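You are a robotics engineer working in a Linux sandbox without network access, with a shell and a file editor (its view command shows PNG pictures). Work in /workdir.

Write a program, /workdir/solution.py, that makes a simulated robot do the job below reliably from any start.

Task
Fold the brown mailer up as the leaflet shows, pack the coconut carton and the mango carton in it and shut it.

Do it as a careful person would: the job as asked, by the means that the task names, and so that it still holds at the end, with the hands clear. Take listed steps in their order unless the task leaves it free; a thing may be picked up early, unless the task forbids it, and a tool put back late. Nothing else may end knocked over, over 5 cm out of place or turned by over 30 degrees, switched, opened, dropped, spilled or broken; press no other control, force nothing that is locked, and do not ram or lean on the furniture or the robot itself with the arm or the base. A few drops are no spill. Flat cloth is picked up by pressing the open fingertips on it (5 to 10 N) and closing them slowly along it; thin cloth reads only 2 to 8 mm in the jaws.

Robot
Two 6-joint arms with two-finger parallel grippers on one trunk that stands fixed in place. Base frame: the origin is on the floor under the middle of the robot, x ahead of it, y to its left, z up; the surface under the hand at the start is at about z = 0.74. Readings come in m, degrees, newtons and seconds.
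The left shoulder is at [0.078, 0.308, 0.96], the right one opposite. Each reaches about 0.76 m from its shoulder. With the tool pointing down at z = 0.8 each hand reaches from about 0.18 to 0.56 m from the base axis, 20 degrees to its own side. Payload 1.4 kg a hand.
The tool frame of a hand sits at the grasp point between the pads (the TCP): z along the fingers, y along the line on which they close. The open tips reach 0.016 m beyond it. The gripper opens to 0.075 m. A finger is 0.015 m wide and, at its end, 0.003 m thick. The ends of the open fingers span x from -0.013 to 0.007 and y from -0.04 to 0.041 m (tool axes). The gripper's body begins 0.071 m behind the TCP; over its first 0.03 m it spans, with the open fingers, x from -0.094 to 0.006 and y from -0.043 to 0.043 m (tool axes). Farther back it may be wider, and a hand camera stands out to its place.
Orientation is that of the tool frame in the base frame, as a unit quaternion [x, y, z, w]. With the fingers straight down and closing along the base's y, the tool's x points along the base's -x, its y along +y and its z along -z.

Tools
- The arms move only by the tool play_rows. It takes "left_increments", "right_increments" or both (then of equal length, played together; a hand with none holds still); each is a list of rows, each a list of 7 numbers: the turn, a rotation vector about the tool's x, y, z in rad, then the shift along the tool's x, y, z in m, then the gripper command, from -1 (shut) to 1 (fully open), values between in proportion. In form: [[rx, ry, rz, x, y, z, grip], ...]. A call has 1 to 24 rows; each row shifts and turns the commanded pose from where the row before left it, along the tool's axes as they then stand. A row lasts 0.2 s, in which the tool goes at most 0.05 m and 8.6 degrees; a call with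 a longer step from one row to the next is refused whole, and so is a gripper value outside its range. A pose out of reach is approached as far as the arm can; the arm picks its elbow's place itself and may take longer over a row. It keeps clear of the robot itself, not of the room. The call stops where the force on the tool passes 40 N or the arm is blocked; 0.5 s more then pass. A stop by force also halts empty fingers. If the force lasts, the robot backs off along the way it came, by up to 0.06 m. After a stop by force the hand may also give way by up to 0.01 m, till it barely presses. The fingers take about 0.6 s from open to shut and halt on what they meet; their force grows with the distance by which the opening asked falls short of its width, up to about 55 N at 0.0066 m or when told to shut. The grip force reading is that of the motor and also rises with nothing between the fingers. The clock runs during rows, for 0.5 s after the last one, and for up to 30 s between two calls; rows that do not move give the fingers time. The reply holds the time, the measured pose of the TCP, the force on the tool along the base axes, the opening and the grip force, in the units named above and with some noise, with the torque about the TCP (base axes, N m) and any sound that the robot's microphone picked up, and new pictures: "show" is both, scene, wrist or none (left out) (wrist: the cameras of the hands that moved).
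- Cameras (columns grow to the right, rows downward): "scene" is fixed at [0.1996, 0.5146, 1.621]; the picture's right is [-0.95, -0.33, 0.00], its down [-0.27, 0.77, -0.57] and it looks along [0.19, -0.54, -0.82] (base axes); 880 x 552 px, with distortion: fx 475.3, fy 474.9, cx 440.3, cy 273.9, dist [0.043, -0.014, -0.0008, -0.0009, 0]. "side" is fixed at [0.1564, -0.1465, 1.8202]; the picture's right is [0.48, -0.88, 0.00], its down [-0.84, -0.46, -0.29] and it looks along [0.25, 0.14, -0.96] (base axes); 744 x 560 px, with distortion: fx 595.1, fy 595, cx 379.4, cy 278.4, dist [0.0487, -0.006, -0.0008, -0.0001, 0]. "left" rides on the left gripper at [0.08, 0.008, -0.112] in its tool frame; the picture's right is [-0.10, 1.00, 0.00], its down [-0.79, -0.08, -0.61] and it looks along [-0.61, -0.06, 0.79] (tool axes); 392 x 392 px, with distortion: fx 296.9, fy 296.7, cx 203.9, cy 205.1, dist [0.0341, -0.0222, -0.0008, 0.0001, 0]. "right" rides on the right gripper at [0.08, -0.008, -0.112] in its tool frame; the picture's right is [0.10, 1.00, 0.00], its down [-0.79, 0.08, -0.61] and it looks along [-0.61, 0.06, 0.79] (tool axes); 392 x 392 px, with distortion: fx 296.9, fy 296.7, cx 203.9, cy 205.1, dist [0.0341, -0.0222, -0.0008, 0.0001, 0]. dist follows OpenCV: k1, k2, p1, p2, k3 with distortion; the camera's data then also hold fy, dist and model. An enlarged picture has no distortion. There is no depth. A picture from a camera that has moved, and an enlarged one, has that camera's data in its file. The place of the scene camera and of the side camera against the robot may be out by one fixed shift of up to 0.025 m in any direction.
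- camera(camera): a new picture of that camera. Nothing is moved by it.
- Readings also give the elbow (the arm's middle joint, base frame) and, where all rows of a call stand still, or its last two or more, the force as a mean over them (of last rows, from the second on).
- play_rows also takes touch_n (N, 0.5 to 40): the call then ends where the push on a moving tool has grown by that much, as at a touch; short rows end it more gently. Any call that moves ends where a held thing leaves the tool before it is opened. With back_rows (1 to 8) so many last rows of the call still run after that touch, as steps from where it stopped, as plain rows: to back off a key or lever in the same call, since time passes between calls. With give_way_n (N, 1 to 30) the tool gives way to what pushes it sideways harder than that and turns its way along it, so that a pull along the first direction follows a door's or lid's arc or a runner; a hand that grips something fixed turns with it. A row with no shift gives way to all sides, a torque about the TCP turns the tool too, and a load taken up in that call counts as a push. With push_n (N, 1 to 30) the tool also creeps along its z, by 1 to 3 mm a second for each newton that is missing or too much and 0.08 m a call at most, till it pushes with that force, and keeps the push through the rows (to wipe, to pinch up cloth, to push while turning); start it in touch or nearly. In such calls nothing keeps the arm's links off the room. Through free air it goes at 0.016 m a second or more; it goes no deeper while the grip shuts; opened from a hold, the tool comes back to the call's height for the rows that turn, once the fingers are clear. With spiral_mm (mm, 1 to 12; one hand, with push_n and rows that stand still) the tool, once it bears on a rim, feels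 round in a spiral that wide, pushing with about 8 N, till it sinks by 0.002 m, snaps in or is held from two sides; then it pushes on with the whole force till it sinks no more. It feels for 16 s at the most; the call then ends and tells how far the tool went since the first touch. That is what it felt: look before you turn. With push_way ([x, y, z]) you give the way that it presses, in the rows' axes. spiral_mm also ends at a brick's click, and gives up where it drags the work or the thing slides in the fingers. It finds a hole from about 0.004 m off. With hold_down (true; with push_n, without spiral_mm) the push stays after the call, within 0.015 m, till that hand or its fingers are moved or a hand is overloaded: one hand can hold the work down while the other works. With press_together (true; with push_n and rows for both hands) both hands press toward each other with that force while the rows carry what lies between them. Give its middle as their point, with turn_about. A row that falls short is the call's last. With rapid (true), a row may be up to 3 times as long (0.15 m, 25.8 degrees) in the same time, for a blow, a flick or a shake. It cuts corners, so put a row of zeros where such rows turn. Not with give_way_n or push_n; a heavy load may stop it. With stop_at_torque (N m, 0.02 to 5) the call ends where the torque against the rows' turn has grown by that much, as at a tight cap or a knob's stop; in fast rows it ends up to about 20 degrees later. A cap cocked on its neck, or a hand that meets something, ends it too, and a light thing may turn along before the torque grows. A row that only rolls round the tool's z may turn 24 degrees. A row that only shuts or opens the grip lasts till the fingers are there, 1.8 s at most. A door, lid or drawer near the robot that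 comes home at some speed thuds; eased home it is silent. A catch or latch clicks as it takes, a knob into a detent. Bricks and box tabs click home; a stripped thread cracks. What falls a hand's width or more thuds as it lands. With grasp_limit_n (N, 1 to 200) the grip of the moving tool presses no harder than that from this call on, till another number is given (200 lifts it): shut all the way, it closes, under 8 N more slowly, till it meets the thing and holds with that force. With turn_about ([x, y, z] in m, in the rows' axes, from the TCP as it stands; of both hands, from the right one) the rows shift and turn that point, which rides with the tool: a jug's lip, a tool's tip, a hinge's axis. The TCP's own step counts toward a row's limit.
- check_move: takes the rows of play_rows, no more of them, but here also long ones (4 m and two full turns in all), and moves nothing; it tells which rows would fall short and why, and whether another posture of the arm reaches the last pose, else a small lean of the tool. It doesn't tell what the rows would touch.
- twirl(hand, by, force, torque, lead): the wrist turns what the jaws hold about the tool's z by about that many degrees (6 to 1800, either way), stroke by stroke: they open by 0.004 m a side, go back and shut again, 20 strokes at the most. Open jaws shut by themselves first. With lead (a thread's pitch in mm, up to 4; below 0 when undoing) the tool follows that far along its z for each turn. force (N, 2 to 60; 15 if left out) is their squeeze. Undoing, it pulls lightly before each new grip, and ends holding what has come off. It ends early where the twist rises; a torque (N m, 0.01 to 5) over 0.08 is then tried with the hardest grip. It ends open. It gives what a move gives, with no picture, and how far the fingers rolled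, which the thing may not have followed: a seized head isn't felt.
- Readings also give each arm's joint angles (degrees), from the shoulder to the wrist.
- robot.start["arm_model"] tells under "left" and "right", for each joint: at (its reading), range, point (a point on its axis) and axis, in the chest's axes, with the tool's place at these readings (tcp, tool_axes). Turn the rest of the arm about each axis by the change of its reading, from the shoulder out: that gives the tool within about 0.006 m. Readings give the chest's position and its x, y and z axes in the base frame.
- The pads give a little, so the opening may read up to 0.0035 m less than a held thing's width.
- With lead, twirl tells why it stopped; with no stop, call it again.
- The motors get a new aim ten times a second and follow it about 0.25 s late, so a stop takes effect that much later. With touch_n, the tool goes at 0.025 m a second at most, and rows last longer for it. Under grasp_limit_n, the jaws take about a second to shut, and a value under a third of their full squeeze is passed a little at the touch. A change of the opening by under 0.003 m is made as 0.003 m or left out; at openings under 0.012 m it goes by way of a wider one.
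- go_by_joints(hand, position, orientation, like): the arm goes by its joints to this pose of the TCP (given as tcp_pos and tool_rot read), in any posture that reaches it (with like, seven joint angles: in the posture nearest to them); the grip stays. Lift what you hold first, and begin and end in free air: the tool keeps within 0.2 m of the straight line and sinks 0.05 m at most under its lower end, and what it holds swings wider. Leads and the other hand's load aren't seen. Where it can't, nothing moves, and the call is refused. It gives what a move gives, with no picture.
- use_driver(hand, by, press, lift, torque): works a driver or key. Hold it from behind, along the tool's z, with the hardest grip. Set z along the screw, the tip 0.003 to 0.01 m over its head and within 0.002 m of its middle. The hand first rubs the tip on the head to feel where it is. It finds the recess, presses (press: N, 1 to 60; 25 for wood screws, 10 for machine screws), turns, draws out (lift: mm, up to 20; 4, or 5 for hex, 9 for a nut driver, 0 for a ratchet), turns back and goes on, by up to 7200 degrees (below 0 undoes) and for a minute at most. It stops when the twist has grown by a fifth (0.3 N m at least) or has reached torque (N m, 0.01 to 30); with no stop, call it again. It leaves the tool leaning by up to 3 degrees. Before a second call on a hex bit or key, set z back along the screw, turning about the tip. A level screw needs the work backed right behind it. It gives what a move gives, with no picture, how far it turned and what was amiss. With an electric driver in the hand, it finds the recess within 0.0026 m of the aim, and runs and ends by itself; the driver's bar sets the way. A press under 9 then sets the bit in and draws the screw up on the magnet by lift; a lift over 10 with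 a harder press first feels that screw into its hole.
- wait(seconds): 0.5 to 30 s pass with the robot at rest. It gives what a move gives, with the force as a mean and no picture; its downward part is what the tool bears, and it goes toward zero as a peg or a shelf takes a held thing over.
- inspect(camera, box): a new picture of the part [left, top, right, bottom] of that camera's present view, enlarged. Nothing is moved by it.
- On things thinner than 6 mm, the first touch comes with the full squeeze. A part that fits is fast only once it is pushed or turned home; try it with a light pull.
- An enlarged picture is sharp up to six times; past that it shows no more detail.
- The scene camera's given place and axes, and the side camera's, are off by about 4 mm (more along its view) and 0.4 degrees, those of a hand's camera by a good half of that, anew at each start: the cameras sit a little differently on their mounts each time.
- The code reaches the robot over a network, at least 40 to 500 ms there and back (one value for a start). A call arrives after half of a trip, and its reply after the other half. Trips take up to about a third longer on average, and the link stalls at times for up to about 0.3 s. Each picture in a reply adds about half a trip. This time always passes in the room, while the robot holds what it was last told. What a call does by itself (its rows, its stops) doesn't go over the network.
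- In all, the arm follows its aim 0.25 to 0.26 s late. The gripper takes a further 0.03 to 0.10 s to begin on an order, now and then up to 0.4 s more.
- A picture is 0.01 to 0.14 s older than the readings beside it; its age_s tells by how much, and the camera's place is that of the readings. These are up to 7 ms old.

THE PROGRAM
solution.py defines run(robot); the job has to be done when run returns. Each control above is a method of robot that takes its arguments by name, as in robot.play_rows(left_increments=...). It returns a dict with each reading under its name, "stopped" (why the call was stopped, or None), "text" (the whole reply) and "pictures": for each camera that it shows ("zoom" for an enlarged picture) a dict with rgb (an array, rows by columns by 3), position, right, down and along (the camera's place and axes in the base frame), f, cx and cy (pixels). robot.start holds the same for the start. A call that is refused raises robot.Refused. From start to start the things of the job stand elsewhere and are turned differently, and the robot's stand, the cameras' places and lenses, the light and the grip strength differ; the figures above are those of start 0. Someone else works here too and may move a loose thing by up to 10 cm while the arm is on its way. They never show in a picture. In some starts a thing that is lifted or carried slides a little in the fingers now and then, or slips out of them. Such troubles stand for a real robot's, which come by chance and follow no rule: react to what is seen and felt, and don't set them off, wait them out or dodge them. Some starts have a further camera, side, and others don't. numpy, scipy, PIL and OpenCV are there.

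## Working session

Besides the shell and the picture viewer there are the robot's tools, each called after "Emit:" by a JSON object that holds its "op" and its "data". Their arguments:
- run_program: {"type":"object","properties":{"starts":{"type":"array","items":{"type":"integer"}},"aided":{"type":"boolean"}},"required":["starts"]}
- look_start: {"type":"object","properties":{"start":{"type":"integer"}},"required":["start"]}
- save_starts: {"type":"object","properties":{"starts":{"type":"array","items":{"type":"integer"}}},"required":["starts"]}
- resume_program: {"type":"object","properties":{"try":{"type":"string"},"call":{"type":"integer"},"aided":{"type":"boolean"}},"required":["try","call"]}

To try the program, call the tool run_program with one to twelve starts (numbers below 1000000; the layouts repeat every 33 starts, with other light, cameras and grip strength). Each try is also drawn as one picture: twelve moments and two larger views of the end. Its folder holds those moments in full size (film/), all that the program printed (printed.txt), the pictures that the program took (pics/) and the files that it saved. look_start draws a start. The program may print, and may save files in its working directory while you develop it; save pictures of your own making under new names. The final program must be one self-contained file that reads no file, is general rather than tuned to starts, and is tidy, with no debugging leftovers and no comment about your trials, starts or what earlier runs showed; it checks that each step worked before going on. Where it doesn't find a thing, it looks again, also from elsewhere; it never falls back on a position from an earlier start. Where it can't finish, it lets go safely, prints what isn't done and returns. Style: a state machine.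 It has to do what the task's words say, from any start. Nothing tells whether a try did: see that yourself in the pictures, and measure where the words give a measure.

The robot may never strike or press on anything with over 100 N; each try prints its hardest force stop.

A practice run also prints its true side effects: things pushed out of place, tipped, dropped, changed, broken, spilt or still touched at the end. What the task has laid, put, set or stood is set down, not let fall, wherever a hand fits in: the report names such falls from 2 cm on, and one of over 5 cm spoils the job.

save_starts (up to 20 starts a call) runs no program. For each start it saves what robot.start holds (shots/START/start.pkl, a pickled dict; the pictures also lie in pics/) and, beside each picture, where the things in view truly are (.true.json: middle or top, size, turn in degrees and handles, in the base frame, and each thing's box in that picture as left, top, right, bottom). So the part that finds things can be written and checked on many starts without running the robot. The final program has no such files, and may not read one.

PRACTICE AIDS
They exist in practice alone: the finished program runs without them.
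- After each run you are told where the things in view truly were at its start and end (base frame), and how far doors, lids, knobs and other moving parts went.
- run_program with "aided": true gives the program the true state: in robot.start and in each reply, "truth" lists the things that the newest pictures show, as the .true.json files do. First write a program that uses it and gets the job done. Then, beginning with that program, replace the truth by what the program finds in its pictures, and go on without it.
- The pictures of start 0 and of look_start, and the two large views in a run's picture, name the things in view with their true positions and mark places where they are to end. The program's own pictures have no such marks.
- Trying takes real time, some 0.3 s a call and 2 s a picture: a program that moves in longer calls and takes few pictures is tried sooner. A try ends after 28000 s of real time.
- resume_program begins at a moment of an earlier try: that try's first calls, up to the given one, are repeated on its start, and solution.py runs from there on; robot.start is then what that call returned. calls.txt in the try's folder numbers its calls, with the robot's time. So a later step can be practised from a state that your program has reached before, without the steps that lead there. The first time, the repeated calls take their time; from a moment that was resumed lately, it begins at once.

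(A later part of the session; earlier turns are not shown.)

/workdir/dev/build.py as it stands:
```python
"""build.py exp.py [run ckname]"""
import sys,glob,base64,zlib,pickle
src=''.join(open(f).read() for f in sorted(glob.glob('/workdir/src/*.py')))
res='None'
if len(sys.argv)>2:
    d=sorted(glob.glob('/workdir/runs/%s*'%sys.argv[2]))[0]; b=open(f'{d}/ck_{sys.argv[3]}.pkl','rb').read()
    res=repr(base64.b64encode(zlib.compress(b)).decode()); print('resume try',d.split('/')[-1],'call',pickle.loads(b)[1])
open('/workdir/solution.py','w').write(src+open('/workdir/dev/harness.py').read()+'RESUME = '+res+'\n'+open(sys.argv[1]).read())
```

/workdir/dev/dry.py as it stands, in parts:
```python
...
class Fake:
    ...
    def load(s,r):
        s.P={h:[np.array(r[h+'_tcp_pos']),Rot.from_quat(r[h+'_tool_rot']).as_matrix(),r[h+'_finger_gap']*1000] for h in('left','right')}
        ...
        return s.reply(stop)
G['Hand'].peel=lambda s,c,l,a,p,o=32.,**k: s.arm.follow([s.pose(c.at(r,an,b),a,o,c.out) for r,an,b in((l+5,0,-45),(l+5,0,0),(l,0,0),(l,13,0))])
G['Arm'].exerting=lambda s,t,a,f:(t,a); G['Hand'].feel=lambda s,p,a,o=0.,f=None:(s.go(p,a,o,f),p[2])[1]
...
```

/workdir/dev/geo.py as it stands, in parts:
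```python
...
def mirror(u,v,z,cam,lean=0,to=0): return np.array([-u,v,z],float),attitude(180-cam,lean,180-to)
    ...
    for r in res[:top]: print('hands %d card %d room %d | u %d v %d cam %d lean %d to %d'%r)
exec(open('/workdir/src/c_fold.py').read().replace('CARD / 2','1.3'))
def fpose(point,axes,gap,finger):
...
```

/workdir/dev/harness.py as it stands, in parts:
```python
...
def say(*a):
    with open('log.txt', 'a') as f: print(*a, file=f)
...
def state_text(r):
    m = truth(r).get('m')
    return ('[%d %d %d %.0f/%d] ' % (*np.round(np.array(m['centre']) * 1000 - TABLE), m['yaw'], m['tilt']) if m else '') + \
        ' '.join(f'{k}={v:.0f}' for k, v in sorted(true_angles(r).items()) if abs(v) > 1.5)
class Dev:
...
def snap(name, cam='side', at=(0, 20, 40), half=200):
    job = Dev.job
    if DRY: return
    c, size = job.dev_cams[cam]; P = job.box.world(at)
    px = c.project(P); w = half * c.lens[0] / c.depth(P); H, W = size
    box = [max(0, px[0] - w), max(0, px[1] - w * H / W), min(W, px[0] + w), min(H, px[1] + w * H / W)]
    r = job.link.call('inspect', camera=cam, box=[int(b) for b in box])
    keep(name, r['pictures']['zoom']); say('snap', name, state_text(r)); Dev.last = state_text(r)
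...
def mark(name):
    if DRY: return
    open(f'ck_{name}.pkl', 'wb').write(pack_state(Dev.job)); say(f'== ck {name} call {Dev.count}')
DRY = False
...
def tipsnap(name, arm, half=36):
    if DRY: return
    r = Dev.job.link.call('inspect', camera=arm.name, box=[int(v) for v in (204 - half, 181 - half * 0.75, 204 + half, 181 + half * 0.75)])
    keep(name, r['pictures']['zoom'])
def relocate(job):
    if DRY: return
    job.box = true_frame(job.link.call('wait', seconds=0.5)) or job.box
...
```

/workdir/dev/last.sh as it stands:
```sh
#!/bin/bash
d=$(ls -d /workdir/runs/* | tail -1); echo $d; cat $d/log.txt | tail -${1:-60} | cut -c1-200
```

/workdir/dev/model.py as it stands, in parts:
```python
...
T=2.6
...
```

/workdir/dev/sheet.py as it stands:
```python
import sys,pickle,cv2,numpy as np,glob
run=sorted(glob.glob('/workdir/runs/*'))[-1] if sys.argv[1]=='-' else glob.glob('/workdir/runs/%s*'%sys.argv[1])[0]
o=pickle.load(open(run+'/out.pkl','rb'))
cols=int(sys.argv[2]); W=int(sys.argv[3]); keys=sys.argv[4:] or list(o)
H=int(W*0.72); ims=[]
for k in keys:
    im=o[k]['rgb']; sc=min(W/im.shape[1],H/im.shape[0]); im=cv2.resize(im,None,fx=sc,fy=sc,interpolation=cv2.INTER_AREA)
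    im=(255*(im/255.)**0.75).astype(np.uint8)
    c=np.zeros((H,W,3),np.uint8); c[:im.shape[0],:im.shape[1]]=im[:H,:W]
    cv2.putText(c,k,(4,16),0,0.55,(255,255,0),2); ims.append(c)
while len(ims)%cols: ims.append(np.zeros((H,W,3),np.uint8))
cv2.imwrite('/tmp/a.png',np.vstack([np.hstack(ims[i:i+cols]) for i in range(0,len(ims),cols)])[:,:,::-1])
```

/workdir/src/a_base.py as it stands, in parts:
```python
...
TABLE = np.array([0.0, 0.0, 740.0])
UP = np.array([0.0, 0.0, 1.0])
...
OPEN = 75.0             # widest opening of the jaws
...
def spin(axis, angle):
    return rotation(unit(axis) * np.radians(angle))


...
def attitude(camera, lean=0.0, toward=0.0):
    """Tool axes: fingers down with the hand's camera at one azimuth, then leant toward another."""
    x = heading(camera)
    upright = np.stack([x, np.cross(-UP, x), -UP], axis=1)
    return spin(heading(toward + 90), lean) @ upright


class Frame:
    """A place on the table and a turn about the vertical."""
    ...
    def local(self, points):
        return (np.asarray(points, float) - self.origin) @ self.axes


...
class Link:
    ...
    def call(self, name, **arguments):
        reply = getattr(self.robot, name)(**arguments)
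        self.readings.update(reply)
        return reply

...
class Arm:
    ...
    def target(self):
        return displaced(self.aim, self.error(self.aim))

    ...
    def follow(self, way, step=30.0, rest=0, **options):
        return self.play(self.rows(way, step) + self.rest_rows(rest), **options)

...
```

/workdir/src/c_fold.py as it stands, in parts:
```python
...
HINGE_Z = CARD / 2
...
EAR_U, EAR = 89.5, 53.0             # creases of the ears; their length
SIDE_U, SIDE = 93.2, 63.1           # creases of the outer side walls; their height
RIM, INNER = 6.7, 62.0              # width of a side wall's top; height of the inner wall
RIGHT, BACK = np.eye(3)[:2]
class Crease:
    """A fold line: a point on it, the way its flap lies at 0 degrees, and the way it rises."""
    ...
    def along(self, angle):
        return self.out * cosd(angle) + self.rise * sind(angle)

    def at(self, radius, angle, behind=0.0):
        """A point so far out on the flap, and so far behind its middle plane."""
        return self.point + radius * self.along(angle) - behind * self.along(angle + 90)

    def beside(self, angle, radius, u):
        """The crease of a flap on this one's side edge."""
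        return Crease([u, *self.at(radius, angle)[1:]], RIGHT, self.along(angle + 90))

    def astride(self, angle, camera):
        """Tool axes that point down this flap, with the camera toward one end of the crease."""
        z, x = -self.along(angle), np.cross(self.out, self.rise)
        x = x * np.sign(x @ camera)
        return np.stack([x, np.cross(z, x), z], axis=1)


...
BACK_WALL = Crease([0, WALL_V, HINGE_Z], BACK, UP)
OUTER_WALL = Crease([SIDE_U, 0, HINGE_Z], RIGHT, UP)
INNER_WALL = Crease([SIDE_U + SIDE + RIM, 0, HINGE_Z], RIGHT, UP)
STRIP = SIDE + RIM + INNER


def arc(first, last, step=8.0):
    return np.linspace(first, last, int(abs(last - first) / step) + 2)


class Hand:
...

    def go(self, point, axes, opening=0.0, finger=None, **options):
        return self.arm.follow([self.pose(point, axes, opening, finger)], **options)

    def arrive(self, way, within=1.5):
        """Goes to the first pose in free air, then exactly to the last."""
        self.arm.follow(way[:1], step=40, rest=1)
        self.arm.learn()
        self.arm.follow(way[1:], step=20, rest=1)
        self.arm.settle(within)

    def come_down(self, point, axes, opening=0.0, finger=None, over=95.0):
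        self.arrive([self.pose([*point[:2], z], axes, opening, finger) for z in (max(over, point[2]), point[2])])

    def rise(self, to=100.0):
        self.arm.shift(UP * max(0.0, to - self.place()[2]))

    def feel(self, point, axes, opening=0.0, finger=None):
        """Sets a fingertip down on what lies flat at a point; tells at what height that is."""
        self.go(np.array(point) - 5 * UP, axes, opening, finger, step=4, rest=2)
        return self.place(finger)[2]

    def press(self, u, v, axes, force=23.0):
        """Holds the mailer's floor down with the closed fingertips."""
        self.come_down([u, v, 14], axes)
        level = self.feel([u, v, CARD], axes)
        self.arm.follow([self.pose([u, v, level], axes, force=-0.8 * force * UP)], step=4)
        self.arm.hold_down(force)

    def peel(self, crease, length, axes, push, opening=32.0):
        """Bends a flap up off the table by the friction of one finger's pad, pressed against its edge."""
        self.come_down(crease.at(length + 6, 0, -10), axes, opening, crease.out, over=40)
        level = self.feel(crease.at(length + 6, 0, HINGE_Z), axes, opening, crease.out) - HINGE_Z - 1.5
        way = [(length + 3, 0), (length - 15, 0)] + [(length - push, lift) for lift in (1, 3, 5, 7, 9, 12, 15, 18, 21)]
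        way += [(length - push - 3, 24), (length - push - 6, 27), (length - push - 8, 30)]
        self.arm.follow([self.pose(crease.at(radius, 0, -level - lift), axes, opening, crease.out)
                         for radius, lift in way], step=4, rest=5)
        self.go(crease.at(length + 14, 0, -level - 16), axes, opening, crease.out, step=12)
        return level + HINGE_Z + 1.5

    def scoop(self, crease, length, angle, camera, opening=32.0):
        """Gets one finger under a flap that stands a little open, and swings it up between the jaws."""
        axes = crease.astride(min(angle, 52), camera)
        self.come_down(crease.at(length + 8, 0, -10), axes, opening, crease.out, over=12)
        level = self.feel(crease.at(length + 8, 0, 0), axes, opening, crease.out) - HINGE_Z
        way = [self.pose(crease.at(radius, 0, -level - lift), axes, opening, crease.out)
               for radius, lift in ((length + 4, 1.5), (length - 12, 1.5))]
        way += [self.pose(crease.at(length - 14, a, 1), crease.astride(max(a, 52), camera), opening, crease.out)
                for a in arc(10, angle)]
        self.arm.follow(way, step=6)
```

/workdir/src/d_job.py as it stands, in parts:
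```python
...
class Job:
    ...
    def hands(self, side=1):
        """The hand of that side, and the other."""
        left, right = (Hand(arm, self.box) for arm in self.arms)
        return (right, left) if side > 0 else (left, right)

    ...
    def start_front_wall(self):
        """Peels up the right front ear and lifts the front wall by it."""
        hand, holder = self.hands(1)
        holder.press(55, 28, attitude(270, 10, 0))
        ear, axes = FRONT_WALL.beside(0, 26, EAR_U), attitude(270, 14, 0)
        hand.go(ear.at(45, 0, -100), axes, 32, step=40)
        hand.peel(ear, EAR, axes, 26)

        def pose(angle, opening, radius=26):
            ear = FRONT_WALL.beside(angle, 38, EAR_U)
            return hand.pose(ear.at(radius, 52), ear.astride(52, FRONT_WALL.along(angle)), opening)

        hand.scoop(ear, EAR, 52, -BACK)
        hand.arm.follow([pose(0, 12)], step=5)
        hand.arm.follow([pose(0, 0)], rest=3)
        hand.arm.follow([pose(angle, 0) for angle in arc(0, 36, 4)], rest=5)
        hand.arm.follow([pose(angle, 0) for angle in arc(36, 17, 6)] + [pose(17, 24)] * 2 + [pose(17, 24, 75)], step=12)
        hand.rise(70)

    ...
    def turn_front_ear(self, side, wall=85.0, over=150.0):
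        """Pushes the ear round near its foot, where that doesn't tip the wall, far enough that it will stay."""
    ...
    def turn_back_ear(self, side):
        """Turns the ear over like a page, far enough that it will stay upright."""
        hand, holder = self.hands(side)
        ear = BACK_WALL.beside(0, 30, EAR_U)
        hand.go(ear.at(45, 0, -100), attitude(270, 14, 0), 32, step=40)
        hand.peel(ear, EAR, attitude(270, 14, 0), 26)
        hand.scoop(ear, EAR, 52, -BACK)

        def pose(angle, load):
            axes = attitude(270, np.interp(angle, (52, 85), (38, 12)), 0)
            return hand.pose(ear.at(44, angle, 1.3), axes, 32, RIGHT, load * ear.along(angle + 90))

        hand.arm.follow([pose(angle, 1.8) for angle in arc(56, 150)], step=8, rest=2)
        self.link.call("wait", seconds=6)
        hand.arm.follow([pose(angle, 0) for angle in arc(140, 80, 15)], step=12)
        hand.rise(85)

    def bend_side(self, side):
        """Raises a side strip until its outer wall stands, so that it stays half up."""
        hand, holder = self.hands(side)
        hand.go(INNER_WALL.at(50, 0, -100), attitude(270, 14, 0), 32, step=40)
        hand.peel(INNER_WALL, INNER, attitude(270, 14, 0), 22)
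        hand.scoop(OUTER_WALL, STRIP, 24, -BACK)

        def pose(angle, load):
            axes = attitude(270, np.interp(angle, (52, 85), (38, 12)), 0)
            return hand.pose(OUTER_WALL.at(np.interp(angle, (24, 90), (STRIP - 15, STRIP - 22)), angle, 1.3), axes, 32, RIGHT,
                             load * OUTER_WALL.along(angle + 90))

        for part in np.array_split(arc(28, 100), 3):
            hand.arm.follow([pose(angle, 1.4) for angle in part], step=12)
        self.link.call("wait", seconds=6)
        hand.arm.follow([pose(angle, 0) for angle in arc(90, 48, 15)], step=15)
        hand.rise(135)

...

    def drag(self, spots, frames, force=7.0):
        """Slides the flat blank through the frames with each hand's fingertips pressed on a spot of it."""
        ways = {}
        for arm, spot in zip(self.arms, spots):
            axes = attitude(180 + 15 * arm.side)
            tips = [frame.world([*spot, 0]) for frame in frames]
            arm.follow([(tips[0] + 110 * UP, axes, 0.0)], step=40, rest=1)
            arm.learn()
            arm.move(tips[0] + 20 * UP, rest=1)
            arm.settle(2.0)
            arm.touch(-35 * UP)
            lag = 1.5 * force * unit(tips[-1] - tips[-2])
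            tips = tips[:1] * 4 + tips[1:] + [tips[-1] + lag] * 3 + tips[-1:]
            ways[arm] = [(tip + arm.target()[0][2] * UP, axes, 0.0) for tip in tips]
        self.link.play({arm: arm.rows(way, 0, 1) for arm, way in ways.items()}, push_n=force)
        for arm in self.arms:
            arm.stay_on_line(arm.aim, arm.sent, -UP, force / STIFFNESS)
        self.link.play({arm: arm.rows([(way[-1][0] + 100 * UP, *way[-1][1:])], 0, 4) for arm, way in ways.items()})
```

View /workdir/runs/039_start32/film.png

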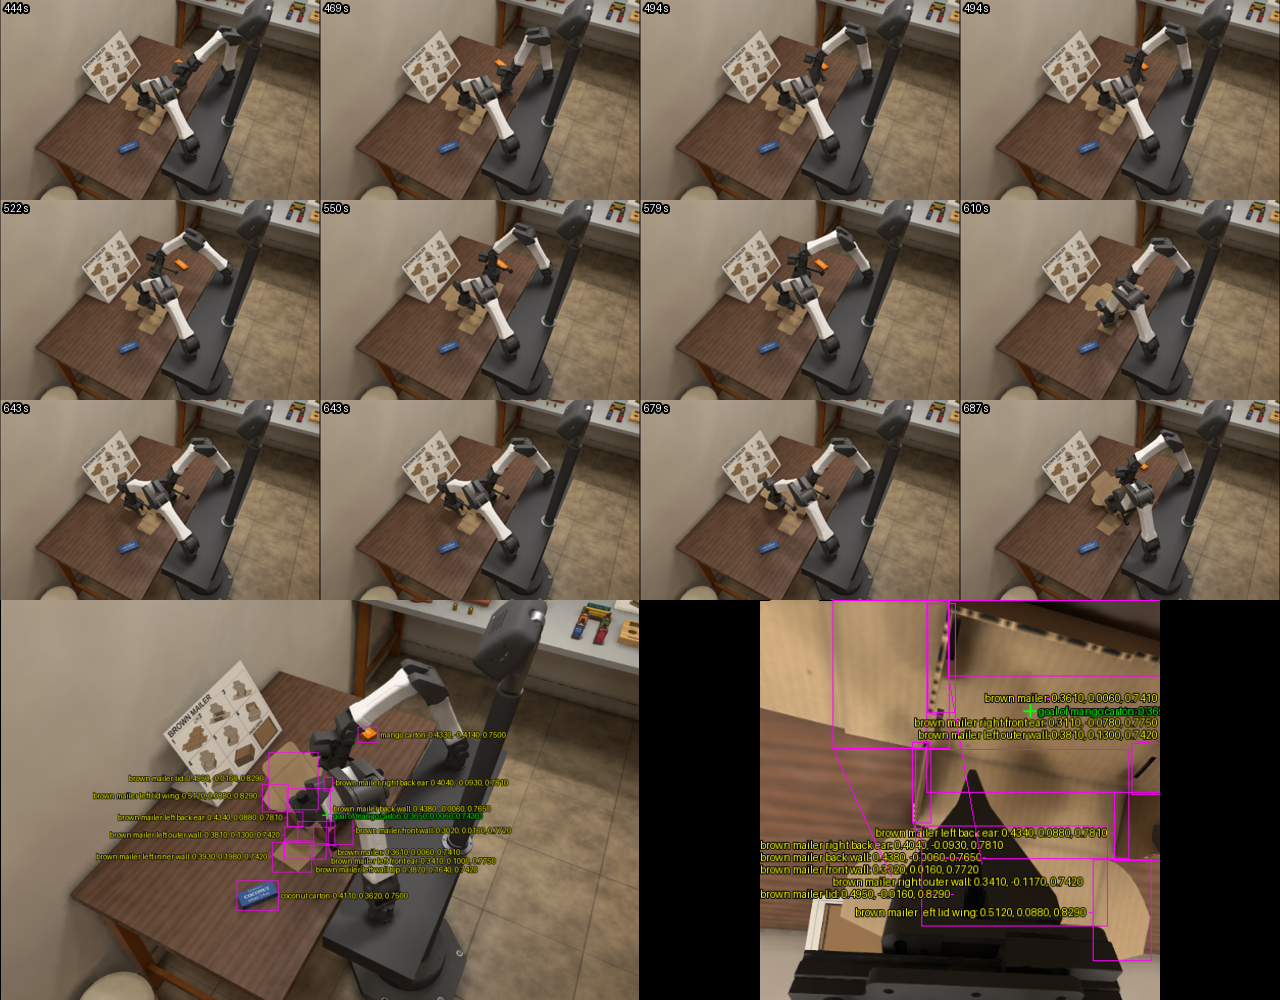

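```bash
cd /workdir; python - <<'E'
import re
p='src/c_fold.py'; s=open(p).read()
old=s[s.index("    def peel(self"):s.index("    def scoop(self")]
new='''    def peel(self, crease, length, axes, push, height, opening=32.0):
        """Bends a flap up off the table by the friction of one finger's pad, pressed against its edge."""
        self.come_down(crease.at(length + 6, 0, -10), axes, opening, crease.out, over=40)
        level = self.feel(crease.at(length + 6, 0, HINGE_Z), axes, opening, crease.out) - HINGE_Z - 1.5
        way = [(length + 3, 0), (length - 15, 0)]
        way += [(np.sqrt(length ** 2 - lift ** 2) - push, lift) for lift in (1, 3, 5, 7, *np.arange(9, height + 1, 3))]
        self.arm.follow([self.pose(crease.at(radius, 0, -level - lift), axes, opening, crease.out)
                         for radius, lift in way], step=4, rest=4)

'''
s=s.replace(old,new)
s=s.replace('''        axes = crease.astride(min(angle, 52), camera)
        self.come_down(''','''        axes = crease.astride(min(angle, 52), camera)
        self.go(crease.at(length + 14, 0, -18), self.axes(), opening, crease.out, step=12)
        self.come_down(''')
s=s.replace('''    def go(self, point''','''    def axes(self):
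        x, _, z = (self.mirror[:, None] * (self.box.axes.T @ self.arm.target()[1])).T
        return np.stack([x, np.cross(z, x), z], axis=1)

    def go(self, point''')
s=s.replace('''STRIP = SIDE + RIM + INNER

''','''

def inner_wall(outer, rim, v):
    """The inner wall's crease, with the outer wall at one angle and its top at another to it."""
    point = OUTER_WALL.at(SIDE, outer) + RIM * OUTER_WALL.along(outer + rim)
    return Crease(point + v * BACK, RIGHT, UP)

''')
open(p,'w').write(s)
p='src/d_job.py'; s=open(p).read()
s=s.replace("hand.peel(ear, EAR, axes, 26)","hand.peel(ear, EAR, axes, 25, 30)").replace("attitude(270, 14, 0), 26)","attitude(270, 14, 0), 25, 30)")
old=s[s.index("    def bend_side(self"):s.index("    def drag(self")]
new='''    def bend_side(self, side, bend=85.0):
        """Peels up a side strip and curls it over the ears, so that it stays half up."""
        hand, holder = self.hands(side)
        flap, axes = inner_wall(0, 0, -5), attitude(270, 14, 0)
        hand.go(flap.at(50, 0, -100), axes, 32, step=40)
        hand.peel(flap, INNER, axes, 22, 45)

        def pose(outer, inner, load=1.5):
            flap = inner_wall(outer, inner / 2, np.interp(outer, (10, 50), (-5, -14)))
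            axes = spin(RIGHT, np.interp(outer, (0, 40), (0, 28))) @ attitude(270, np.interp(outer, (40, 90), (14, 22)), 0)
            return hand.pose(flap.at(45, outer + inner, 1.3), axes, 32, RIGHT, load * flap.along(outer + inner + 90))

        for part in np.array_split(arc(8, 94), 3):
            hand.arm.follow([pose(outer, 65) for outer in part], step=10)
        hand.arm.follow([pose(94, inner, 2.5) for inner in arc(65, bend)], step=8)
        self.link.call("wait", seconds=6)
        hand.arm.follow([pose(outer, outer * bend / 94, 0) for outer in arc(86, 42, 12)], step=15)
        hand.rise(140)

    def back_ear_pose(self, hand, angle, lean, opening=0.0, lift=0.0, press=0.0):
        ear = 76
        point = BACK_WALL.beside(angle, 32, EAR_U).at(39 + lift, ear)
        axes = spin(BACK_WALL.along(angle), 90 - ear) @ attitude(270, lean, 270)
        return hand.pose(point, axes, opening, force=-press * UP)

    def turn_back_wall(self, start, end, lean):
        """The left hand takes the back wall by its ear and turns it up."""
        hand, holder = self.hands(-1)
        hand.arrive([self.back_ear_pose(hand, start, lean, 40, lift) for lift in (45, 0)])
        hand.arm.follow([self.back_ear_pose(hand, start, lean)], rest=4, grasp_limit_n=200)
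        for part in np.array_split(arc(start, end, 4), 3):
            hand.arm.follow([self.back_ear_pose(hand, angle, angle - start + lean) for angle in part], step=6)

    def raise_back_wall(self):
        hand, holder = self.hands(-1)
        self.turn_back_wall(0, 54, -8)
        self.link.call("wait", seconds=6)
        hand.arm.follow([self.back_ear_pose(hand, angle, angle - 8) for angle in arc(54, 32)], step=8)
        hand.arm.follow([self.back_ear_pose(hand, 32, 24, 40)] * 2)
        self.turn_back_wall(31, 86, -4)
        hand.arm.follow([self.back_ear_pose(hand, 86, 51, press=8)], step=4, rest=2)
        holder.rise(135)

    def roll_side(self, side):
        """One finger carries the inner wall over the ears and down; the other meets it outside the outer wall."""
        hand, holder = self.hands(side)
        axes = attitude(270, 28, 270)

        def pose(outer, inner, load, radius=46, behind=3.0):
            flap = inner_wall(outer, inner / 2, -14)
            tip = flap.at(radius, outer + inner, behind)
            opening = np.interp(inner, (100, 125), (OPEN, SIDE_U + 3 - tip[0]))
            return hand.pose(tip, axes, opening, -RIGHT, load * flap.along(outer + inner + 90))

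        hand.arrive([pose(42, 35, 0, 85, 10), pose(42, 35, 0, 46, 10)], 3.0)
        for part in np.array_split(arc(50, 92), 2):
            hand.arm.follow([pose(outer, np.interp(outer, (50, 92), (42, 70)), 1.2) for outer in part], step=10)
        for part in np.array_split(arc(75, 165), 6):
            hand.arm.follow([pose(91, inner, np.interp(inner, (110, 130), (2.5, 0))) for inner in part], step=6, grasp_limit_n=200)
        hand.arm.follow([hand.pose([SIDE_U - RIM / 2, -14, 17], axes)], rest=4)

'''
s=s.replace(old,new)
open(p,'w').write(s)
s=open('dev/dry.py').read()
s=s.replace("lambda s,c,l,a,p,o=32.,**k:","lambda s,c,l,a,p,h,o=32.,**k:")
open('dev/dry.py','w').write(s)
E
cat > /tmp/e.py <<'E'
def experiment(job):
    Dev.quiet = False
    hand, holder = job.hands(1)
    if DRY: holder.press(55, 28, attitude(270, 10, 0))
    mark('s')
    job.bend_side(1)
    relocate(job); snap('strip'); mark('strip')
    hand, holder = job.hands(1)
    holder.rise(100); holder.go([150, -20, 130], attitude(270))
    Dev.quiet = True
    hand.go([50, -28, 150], attitude(270, 16, 270))
    hand.press(50, -28, attitude(270, 16, 270))
    job.turn_front_ear(-1, 82); say(state_text(job.link.readings))
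    job.turn_back_ear(-1); say(state_text(job.link.readings))
    relocate(job); mark('ears')
    hand, holder = job.hands(1)
    holder.go([130, 80, 100], attitude(270))
    Dev.quiet = False
    job.raise_back_wall()
    snap('back'); mark('back')
    if DRY: job.roll_side(1)
E
python dev/build.py /tmp/e.py && python dev/dry.py
```

```text
-- s
-- strip
call 28 ['l'] {'TABLE': (5, 'f+1_1')}
call 29 ['l'] {'TABLE': (3, 'f+1_1')}
call 30 ['l'] {'TABLE': (1, 'f+1_1')}
call 31 ['l'] {'TABLE': (2, 'f+1_1')}
call 34 ['l'] {'TABLE': (-6, 'f+1_1')}
call 36 ['l'] {'TABLE': (3, 'f+1_1')}
call 39 ['l'] {'TABLE': (5, 'f+1_1')}
-- ears
-- back
calls 72 time 142
```

```bash
cd /workdir; python - <<'E'
import pickle,numpy as np
exec(open('dev/geo.py').read())
F=pickle.load(open('/tmp/dry/frames.pkl','rb')); B=Frame(378,0,-90)
for i in range(26,42):
    p,R,g=F[i]['left']; print(i+1,B.local(p*1000-TABLE+16*R[:,2]),(B.axes.T@R)[:,2].round(2)*100,g)
E
python dev/build.py /tmp/e.py 038 be
```

```text
27 [-104.5  -21.7    2.9] [ 29.   6. -96.] 0.0
28 [-88.5 -18.8   0.6] [ 29.  -1. -96.] 0.0
29 [-72.6 -22.5  -1.2] [ 28.  -7. -96.] 0.0
30 [-59.7 -32.2  -2.7] [ 26. -12. -96.] 0.0
31 [-108.9  -23.7    3.7] [ 28.   9. -96.] 0.0
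32 [-107.2  -18.9   84.4] [ 28.   9. -96.] 0.0
33 [-132.8   92.9   87.2] [ 24.   0. -97.] 32.0
34 [-125.2   87.9    3.1] [ 24.   0. -97.] 32.0
35 [-140.5   88.2    9.4] [ 24.   0. -97.] 32.0
36 [-137.9   86.     9. ] [ 62.  -0. -79.] 32.0
37 [-137.9   86.4   19.2] [ 62.   0. -79.] 32.0
38 [-137.9   86.5   20.9] [ 62.   0. -79.] 32.0
39 [-137.9   86.2   10.9] [ 62.   0. -79.] 32.0
40 [-101.6   87.1   40.9] [ 62.   0. -79.] 32.0
41 [-35.7  87.8  25.9] [ 21.   0. -98.] 32.0
42 [-82.4  88.3  47.6] [ 27.   0. -96.] 32.0
resume try 038_start32 call 238
```

Emit:
{"op": "resume_program", "data": {"try": "038_start32", "call": 238, "aided": true}}

```text
start 32: the program ran to its end; ended at 706 s after 79 calls; force stops 0; side effects: mailer left back ear is still touched; mailer left front ear is still touched; picture: runs/040_start32/film.png
truly, at the start (base frame, m): brown mailer middle [0.347, -0.007, 0.741], turned -97.0 degrees; coconut carton middle [0.411, 0.362, 0.75], turned -127.0 degrees; brown mailer inside top [0.351, -0.007, 0.743], turned -97.0 degrees; mango carton middle [0.432, -0.413, 0.75], turned 156.0 degrees; brown mailer left inner wall middle [0.369, 0.186, 0.741], turned to 0.0 degrees (shut 90.0, open 0.0); brown mailer left wall top middle [0.365, 0.152, 0.741], turned to 0.0 degrees (shut 90.0, open 0.0); brown mailer right inner wall middle [0.325, -0.2, 0.741], turned to 0.0 degrees (shut 90.0, open 0.0); brown mailer right wall top middle [0.329, -0.166, 0.741], turned to 0.0 degrees (shut 90.0, open 0.0); brown mailer left outer wall middle [0.361, 0.117, 0.741], turned to -0.0 degrees (shut 90.0, open 0.0); brown mailer right outer wall middle [0.333, -0.131, 0.741], turned to -0.0 degrees (shut 90.0, open 0.0);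 brown mailer right back ear middle [0.42, -0.131, 0.741], turned to 0.0 degrees (shut 90.0, open 0.0); brown mailer left front ear middle [0.274, 0.117, 0.741], turned to -0.0 degrees (shut 90.0, open 0.0); brown mailer left back ear middle [0.446, 0.097, 0.741], turned to 0.0 degrees (shut 90.0, open 0.0); brown mailer right front ear middle [0.248, -0.111, 0.741], turned to -0.0 degrees (shut 90.0, open 0.0); brown mailer right lid wing middle [0.509, -0.131, 0.741], turned to 0.0 degrees (shut 90.0, open 0.0); brown mailer back wall middle [0.435, -0.017, 0.741], turned to -0.0 degrees (shut 90.0, open 0.0)
truly, at the end (base frame, m): brown mailer middle [0.383, -0.006, 0.741], turned -93.0 degrees; coconut carton middle [0.411, 0.362, 0.75], turned -127.0 degrees; brown mailer inside top [0.387, -0.006, 0.743], turned -93.0 degrees; mango carton middle [0.432, -0.413, 0.75], turned 156.0 degrees; brown mailer left back ear middle [0.427, 0.087, 0.776], turned to 77.7 degrees (shut 90.0, open 0.0); brown mailer left front ear middle [0.35, 0.088, 0.776], turned to 85.7 degrees (shut 90.0, open 0.0); brown mailer left outer wall middle [0.39, 0.119, 0.742], turned to 0.0 degrees (shut 90.0, open 0.0); brown mailer left wall top middle [0.392, 0.154, 0.742], turned to -0.1 degrees (shut 90.0, open 0.0); brown mailer left lid wing middle [0.469, 0.094, 0.857], turned to 0.6 degrees (shut 90.0, open 0.0); brown mailer left inner wall middle [0.394, 0.188, 0.742], turned to 0.0 degrees (shut 90.0, open 0.0); brown mailer right inner wall middle [0.374, -0.14, 0.827], turned to 25.0 degrees (shut 90.0, open 0.0); brown mailer back wall middle [0.445, -0.01, 0.773], turned to 78.5 degrees (shut 90.0, open 0.0); brown mailer right front ear middle [0.339, -0.094, 0.776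], turned to 87.9 degrees (shut 90.0, open 0.0); brown mailer front wall middle [0.32, -0.002, 0.772], turned to 78.4 degrees (shut 90.0, open 0.0); brown mailer right wall top middle [0.374, -0.141, 0.793], turned to 17.9 degrees (shut 90.0, open 0.0); brown mailer right lid wing middle [0.456, -0.116, 0.857], turned to 0.0 degrees (shut 90.0, open 0.0)
truly, parts that move: brown mailer left inner wall turns from 90 (shut) to 0 (open) degrees: 0 at the start, 0 to 0 on the way, 0 at the end; brown mailer left wall top turns from 90 (shut) to 0 (open) degrees: 0 at the start, -0.1 to 0 on the way, -0.1 at the end; brown mailer right inner wall turns from 90 (shut) to 0 (open) degrees: 0 at the start, 0 to 48.3 on the way, 25 at the end; brown mailer right wall top turns from 90 (shut) to 0 (open) degrees: 0 at the start, 0 to 36.8 on the way, 17.9 at the end; brown mailer left outer wall turns from 90 (shut) to 0 (open) degrees: -0 at the start, -0 to 0.3 on the way, 0 at the end; brown mailer right outer wall turns from 90 (shut) to 0 (open) degrees: -0 at the start, -0 to 99.9 on the way, 50.2 at the end; brown mailer right back ear turns from 90 (shut) to 0 (open) degrees: 0 at the start, 0 to 87.2 on the way, 87.2 at the end; brown mailer left front ear turns from 90 (shut) to 0 (open) degrees: -0 at the start, -9.7 to 144.6 on the way, 85.7 at the end
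```

```bash
cd /workdir; dev/last.sh 70 | sed 's/ feL=-10//; s/ feR=88//'; python dev/sheet.py - 2 600
```

```text
/workdir/runs/040_start32
== ck s call 238
#239 539s r tip 214 -14 98 |e 1 -9 -3 |F -0 2 -0 |g 32 |O -2 -1 25  [381 -4 1 -91/0] front=80
#240 540s r tip 214 -11 43 |e -2 -6 -1 |F 1 -0 1 |g 32 |O 1 -1 24  
#241 542s r tip 215 -6 15 |e -1 -1 -0 |F 0 -3 1 |g 32 |O -0 -1 23  
#242 543s r tip 215 -2 16 |e -0 3 1 |F -0 -2 0 |g 32 |O -1 0 23  [381 -4 1 -91/0] beR=87 front=80
#243 544s r tip 214 -5 15 |e -1 -0 -0 |F 0 1 -1 |g 32 |O -1 1 23  [381 -4 1 -91/0] front=80
#244 546s r tip 215 -7 3 |e -0 -2 4 |F 2 1 18 |g 32 |O -1 -0 23  
#245 552s r tip 194 -6 40 |e 26 -1 -6 |F 7 1 0 |g 33 |O -1 1 24  [381 -4 1 -91/0] beR=87 front=80 inR=21 topR=15
#246 554s r tip 183 -7 45 |e 15 -2 -2 |F 3 1 -0 |g 32 |O -0 -1 24  [381 -4 1 -91/0] beR=87 front=80 inR=32 outR=3 topR=16
#247 557s r tip 136 -10 86 |e 10 2 -5 |F 2 3 1 |g 32 |O -0 -0 24  [381 -4 1 -91/0] beR=87 front=80 inR=41 outR=33 topR=17
#248 560s r tip 87 -10 103 |e 10 8 -2 |F 3 -1 1 |g 32 |O -1 1 24  [381 -4 1 -91/0] beR=87 front=80 inR=39 outR=66 topR=16
#249 562s r tip 36 -9 92 |e 8 9 1 |F 2 -1 3 |g 32 |O 1 0 23  [381 -4 1 -91/0] beR=87 feR=141 front=75 inR=38 outR=100 topR=17
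#250 564s r tip 31 -9 75 |e 4 11 3 |F 2 -0 4 |g 32 |O -1 -0 23  [381 -4 1 -91/0] beR=87 feR=133 front=72 inR=48 outR=100 topR=36
#252 573s r tip 142 -12 93 |e 5 2 -4 |F -1 2 0 |g 32 |O -1 -0 23  [381 -4 1 -91/0] beR=87 front=69 inR=25 outR=50 topR=18
#253 574s r tip 139 -6 142 |e 2 8 -2 |F -0 0 -1 |g 32 |O -1 2 24  [381 -4 1 -91/0] front=69 inR=25 outR=50 topR=18
snap strip [381 -4 1 -91/0] front=69 inR=25 outR=50 topR=18
== ck strip call 255
#256 578s l tip -66 39 100 |e 2 6 0 |F 0 0 -1 |g 0  [381 -3 2 -91/0] beR=87 front=69 inR=25 outR=50 topR=18
#257 580s l tip -148 -21 130 |e 2 -1 0 |F 2 2 -0 |g 0  
[381 -3 1 -91/0] beR=87 feL=85 front=78 inR=25 outR=50 topR=18
[383 -5 1 -92/0] beL=94 beR=87 feL=85 front=78 inR=25 outR=50 topR=18
== ck ears call 295
#297 666s l tip -108 88 81 |e 2 -1 -2 |F -1 -5 0 |g 40 |O 2 -0 23  [383 -5 1 -92/0] beL=94 beR=87 feL=85 front=78 inR=25 outR=50 topR=18
#298 667s l tip -98 88 37 |e 1 -1 -2 |F -0 0 1 |g 40 |O 1 0 23  
#302 673s l tip -100 88 38 |e -1 -0 -2 |F -1 -3 2 |g 2 |O 1 0 23  [383 -5 1 -92/0] beL=75 beR=87 feL=85 front=78 inR=25 outR=50 topR=18
#303 675s l tip -98 76 45 |e 0 -1 -1 |F 1 3 -1 |g 2 |O 2 -0 23  [382 -4 1 -92/0] back=14 beL=76 beR=87 feL=85 front=78 inR=25 outR=50 topR=18
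#304 677s l tip -98 61 49 |e 1 -0 -2 |F 0 3 -0 |g 2 |O 1 1 24  [382 -4 1 -92/0] back=34 beL=76 beR=87 feL=85 front=78 inR=25 outR=50 topR=18
#305 679s l tip -99 45 46 |e -0 -0 -4 |F -3 -5 10 |g 2 |O 0 -0 23  [382 -4 1 -92/0] beL=76 beR=87 feL=85 front=78 inR=25 outR=50 topR=18
#307 688s l tip -98 66 49 |e 0 2 -2 |F 0 -2 -2 |g 2 |O 1 0 24  [383 -5 2 -93/0] back=32 beL=76 beR=87 feL=85 front=78 inR=25 outR=50 topR=18
#308 690s l tip -98 66 49 |e 1 2 -1 |F 0 -2 -0 |g 40 |O 1 -0 24  [383 -5 1 -93/0] back=24 beL=76 beR=87 feL=85 front=78 inR=25 outR=50 topR=18
#309 692s l tip -109 45 89 |e 0 3 1 |F -1 -3 0 |g 40 |O 1 -0 23  
#310 693s l tip -98 65 51 |e 1 1 0 |F -1 -4 0 |g 40 |O 1 -1 24  
#311 696s l tip -97 67 51 |e 2 3 0 |F -2 -3 -0 |g 2 |O 1 -0 22  [383 -5 1 -93/0] back=24 beL=77 beR=87 feL=85 front=78 inR=25 outR=50 topR=18
#312 697s l tip -97 54 51 |e 2 3 1 |F -2 3 4 |g 2 |O 1 0 23  [383 -5 1 -93/0] back=40 beL=76 beR=87 feL=85 front=78 inR=25 outR=50 topR=18
#313 699s l tip -97 37 47 |e 1 2 1 |F -0 2 1 |g 2 |O 0 1 24  [383 -5 1 -93/0] beL=77 beR=87 feL=85 front=78 inR=25 outR=50 topR=18
#314 701s l tip -98 22 35 |e 1 1 -1 |F -4 -4 14 |g 2 |O 1 1 22  [383 -5 1 -93/0] back=79 beL=77 beR=87 feL=85 front=78 outR=50 topR=18
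#315 704s l tip -97 21 34 |e 9 17 15 |F -7 -6 18 |g 2 |O 0 0 23  
#316 706s r tip 54 -34 136 |e -3 5 0 |F -1 1 -2 |g 0 |O -5 -3 14  [383 -6 1 -93/0] back=78 beL=78 feL=86 front=78 inR=25 topR=18
snap back [383 -6 1 -93/0] back=78 beL=78 feL=86 front=78 inR=25 topR=18
== ck back call 317
```

View /tmp/a.png

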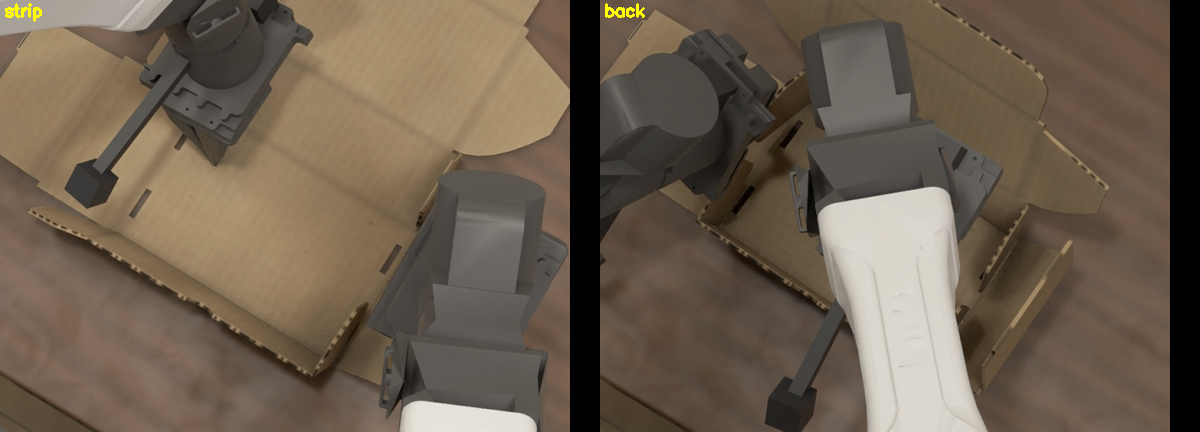

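```bash
cd /workdir; python - <<'E'
p='src/d_job.py'; s=open(p).read()
s=s.replace("np.array_split(arc(8, 94), 3)","np.array_split(arc(8, 82), 3)").replace("pose(94, inner, 2.5) for","pose(82, inner, 2.0) for").replace("pose(outer, outer * bend / 94, 0) for outer in arc(86, 42, 12)","pose(outer, outer * bend / 82, 0) for outer in arc(74, 38, 12)").replace("def pose(outer, inner, load=1.5)","def pose(outer, inner, load=1.2)")
s=s.replace("np.array_split(arc(50, 92), 2)","np.array_split(arc(50, 84), 2)").replace("np.interp(outer, (50, 92), (42, 70)), 1.2)","np.interp(outer, (50, 84), (42, 70)), 1.0)").replace("pose(91, inner, np.interp(inner, (110, 130), (2.5, 0)))","pose(np.interp(inner, (100, 130), (84, 90)), inner, np.interp(inner, (110, 130), (2.0, 0)))")
s=s.replace("self.turn_back_wall(0, 54, -8)","self.turn_back_wall(0, 60, -8)").replace("arc(54, 32)","arc(60, 30)").replace("self.back_ear_pose(hand, 32, 24, 40)","self.back_ear_pose(hand, 30, 22, 40)").replace("self.turn_back_wall(31, 86, -4)","self.turn_back_wall(27, 87, -7)").replace("self.back_ear_pose(hand, 86, 51, press=8)","self.back_ear_pose(hand, 87, 53, press=6)")
open(p,'w').write(s)
E
cat > /tmp/e.py <<'E'
def experiment(job):
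    Dev.quiet = False; Dev.all = True
    hand, holder = job.hands(-1)
    hand.arm.follow([job.back_ear_pose(hand, a, a - 35, press=6) for a in (89, 93)], step=4, rest=2)
    relocate(job)
    job.roll_side(1)
    snap('rolled'); tipsnap('r', holder.arm, 190); mark('rolled')
    holder.go([SIDE_U - RIM / 2, -14, 17], attitude(270, 28, 270), 30, rest=3)
    holder.go([SIDE_U - RIM / 2, -50, 110], attitude(270, 28, 270), 30)
    snap('free'); tipsnap('r2', holder.arm, 190)
E
python dev/build.py /tmp/e.py 040 back
```

```text
resume try 040_start32 call 317
```

Emit:
{"op": "resume_program", "data": {"try": "040_start32", "call": 317, "aided": true}}

```text
start 32: the program crashed; ended at 730 s after 15 calls; force stops 0; side effects: mailer left back ear is still touched; mailer right side is still touched; mailer right inner is still touched; mailer left front ear is still touched; picture: runs/041_start32/film.png
truly, at the start (base frame, m): brown mailer middle [0.347, -0.007, 0.741], turned -97.0 degrees; coconut carton middle [0.411, 0.362, 0.75], turned -127.0 degrees; brown mailer inside top [0.351, -0.007, 0.743], turned -97.0 degrees; mango carton middle [0.432, -0.413, 0.75], turned 156.0 degrees; brown mailer left inner wall middle [0.369, 0.186, 0.741], turned to 0.0 degrees (shut 90.0, open 0.0); brown mailer left wall top middle [0.365, 0.152, 0.741], turned to 0.0 degrees (shut 90.0, open 0.0); brown mailer right inner wall middle [0.325, -0.2, 0.741], turned to 0.0 degrees (shut 90.0, open 0.0); brown mailer right wall top middle [0.329, -0.166, 0.741], turned to 0.0 degrees (shut 90.0, open 0.0); brown mailer left outer wall middle [0.361, 0.117, 0.741], turned to -0.0 degrees (shut 90.0, open 0.0); brown mailer right outer wall middle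 [0.333, -0.131, 0.741], turned to -0.0 degrees (shut 90.0, open 0.0); brown mailer right back ear middle [0.42, -0.131, 0.741], turned to 0.0 degrees (shut 90.0, open 0.0); brown mailer left front ear middle [0.274, 0.117, 0.741], turned to -0.0 degrees (shut 90.0, open 0.0); brown mailer left back ear middle [0.446, 0.097, 0.741], turned to 0.0 degrees (shut 90.0, open 0.0); brown mailer right front ear middle [0.248, -0.111, 0.741], turned to -0.0 degrees (shut 90.0, open 0.0); brown mailer right lid wing middle [0.509, -0.131, 0.741], turned to 0.0 degrees (shut 90.0, open 0.0); brown mailer back wall middle [0.435, -0.017, 0.741], turned to -0.0 degrees (shut 90.0, open 0.0)
truly, at the end (base frame, m): brown mailer middle [0.38, -0.007, 0.743], turned -95.0 degrees; coconut carton middle [0.411, 0.362, 0.75], turned -127.0 degrees; brown mailer inside top [0.384, -0.007, 0.744], turned -95.0 degrees; mango carton middle [0.432, -0.413, 0.75], turned 156.0 degrees; brown mailer right inner wall middle [0.372, -0.093, 0.779], turned to 124.0 degrees (shut 90.0, open 0.0); brown mailer right outer wall middle [0.372, -0.1, 0.774], turned to 90.5 degrees (shut 90.0, open 0.0); brown mailer right front ear middle [0.335, -0.094, 0.776], turned to 90.0 degrees (shut 90.0, open 0.0); brown mailer right wall top middle [0.371, -0.096, 0.808], turned to 53.7 degrees (shut 90.0, open 0.0); brown mailer left back ear middle [0.426, 0.085, 0.779], turned to 78.4 degrees (shut 90.0, open 0.0); brown mailer right back ear middle [0.411, -0.1, 0.779], turned to 90.0 degrees (shut 90.0, open 0.0); brown mailer left front ear middle [0.35, 0.087, 0.776], turned to 87.3 degrees (shut 90.0, open 0.0); brown mailer left outer wall middle [0.39, 0.118, 0.743], turned to 0.4 degrees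 (shut 90.0, open 0.0); brown mailer left wall top middle [0.392, 0.152, 0.743], turned to -0.1 degrees (shut 90.0, open 0.0); brown mailer left lid wing middle [0.471, 0.091, 0.859], turned to 0.6 degrees (shut 90.0, open 0.0); brown mailer front wall middle [0.318, -0.002, 0.772], turned to 80.7 degrees (shut 90.0, open 0.0); brown mailer left inner wall middle [0.395, 0.187, 0.743], turned to 0.0 degrees (shut 90.0, open 0.0)
truly, parts that move: brown mailer left inner wall turns from 90 (shut) to 0 (open) degrees: 0 at the start, 0 to 0 on the way, 0 at the end; brown mailer left wall top turns from 90 (shut) to 0 (open) degrees: 0 at the start, -0.1 to 0 on the way, -0.1 at the end; brown mailer right inner wall turns from 90 (shut) to 0 (open) degrees: 0 at the start, 0 to 124.3 on the way, 124 at the end; brown mailer right wall top turns from 90 (shut) to 0 (open) degrees: 0 at the start, 0 to 53.7 on the way, 53.7 at the end; brown mailer left outer wall turns from 90 (shut) to 0 (open) degrees: -0 at the start, -0 to 0.4 on the way, 0.4 at the end; brown mailer right outer wall turns from 90 (shut) to 0 (open) degrees: -0 at the start, -0 to 99.9 on the way, 90.5 at the end; brown mailer right back ear turns from 90 (shut) to 0 (open) degrees: 0 at the start, 0 to 95.4 on the way, 90 at the end; brown mailer left front ear turns from 90 (shut) to 0 (open) degrees: -0 at the start, -9.7 to 144.6 on the way, 87.3 at the end
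Traceback (most recent call last):
  File "solution.py", line 948, in run
    try: experiment(job)
         ~~~~~~~~~~^^^^^
  File "solution.py", line 967, in experiment
    snap('rolled'); tipsnap('r', holder.arm, 190); mark('rolled')
                    ~~~~~~~^^^^^^^^^^^^^^^^^^^^^^
  File "solution.py", line 953, in tipsnap
    r = Dev.job.link.call('inspect', camera=arm.name, box=[int(v) for v in (204 - half, 181 - half * 0.75, 204 + half, 181 + half * 0.75)])
  File "solution.py", line 875, in call
    r = _call(self, name, **kw); Dev.count += 1; job = Dev.job
  File "solution.py", line 162, in call
    reply = getattr(self.robot, name)(**arguments)
Refused: 394 is not a number from 0 to 392
```

```bash
cd /workdir; dev/last.sh 70 ; python dev/sheet.py - 2 600
```

```text
/workdir/runs/041_start32
#318 708s l tip -93 24 39 |e 11 19 22 |F -3 -0 15 |g 2  [380 -7 3 -95/2] back=75 beL=79 feL=87 feR=88 front=80 inR=25 topR=18
#320 711s r tip 210 -18 126 |e 0 -4 -4 |F -2 3 0 |g 75 |O -3 -0 13  [380 -7 4 -95/2] back=75 beL=79 feL=88 front=80 inR=25 outR=50 topR=18
#321 713s r tip 201 -16 92 |e -0 -2 0 |F 0 -0 2 |g 75 |O -3 0 12  [380 -8 4 -95/2] back=75 beL=79 feL=88 feR=88 front=80 inR=25 outR=50 topR=18
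#322 715s r tip 137 -13 106 |e -1 2 -1 |F 1 -1 0 |g 75 |O -1 1 12  [380 -8 3 -95/2] beL=79 beR=87 feL=88 feR=88 inR=26 outR=73 topR=19
#323 717s r tip 95 -12 93 |e 3 3 1 |F 3 -2 0 |g 75 |O -1 2 12  [380 -8 3 -95/2] beL=79 beR=92 feL=88 feR=90 inR=36 outR=90 topR=28
#324 719s r tip 89 -12 78 |e 1 4 2 |F 2 -1 3 |g 75 |O -2 2 12  [380 -8 3 -95/2] beL=79 beR=94 feL=88 feR=95 inR=47 outR=91 topR=37
#325 721s r tip 84 -11 66 |e -1 5 4 |F 2 -1 1 |g 70 |O -2 2 13  [380 -8 3 -95/2] beL=79 beR=95 feL=88 feR=94 front=80 inR=54 outR=91 topR=47
#326 723s r tip 74 -9 53 |e -3 6 5 |F 1 -1 4 |g 54 |O -2 1 11  [380 -8 3 -95/2] beL=79 beR=95 feL=88 feR=91 front=80 inR=64 outR=90 topR=52
#327 724s r tip 75 -7 42 |e 1 7 6 |F 1 -1 4 |g 44 |O -1 1 12  [380 -8 3 -95/2] beL=79 beR=95 feL=88 feR=92 front=81 inR=78 outR=91 topR=52
#328 725s r tip 79 -6 37 |e 1 8 9 |F 1 -3 10 |g 34 |O -2 1 11  [380 -8 3 -95/2] beL=79 beR=95 feL=88 feR=95 front=81 inR=98 outR=91 topR=46
#329 727s r tip 84 -5 33 |e -0 9 11 |F 4 -7 24 |g 27 |O -3 5 12  [379 -7 3 -95/1] beL=79 beR=91 feL=88 feR=90 front=81 inR=110 outR=90 topR=42
#330 729s r tip 91 -5 28 |e 1 9 11 |F 6 -7 24 |g 9 |O -4 3 18  [380 -7 3 -95/1] beL=78 beR=90 feL=87 feR=90 front=81 inR=124 outR=90 topR=53
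snap rolled [380 -7 3 -95/1] beL=78 beR=90 feL=87 feR=90 front=81 inR=124 outR=90 topR=53
```

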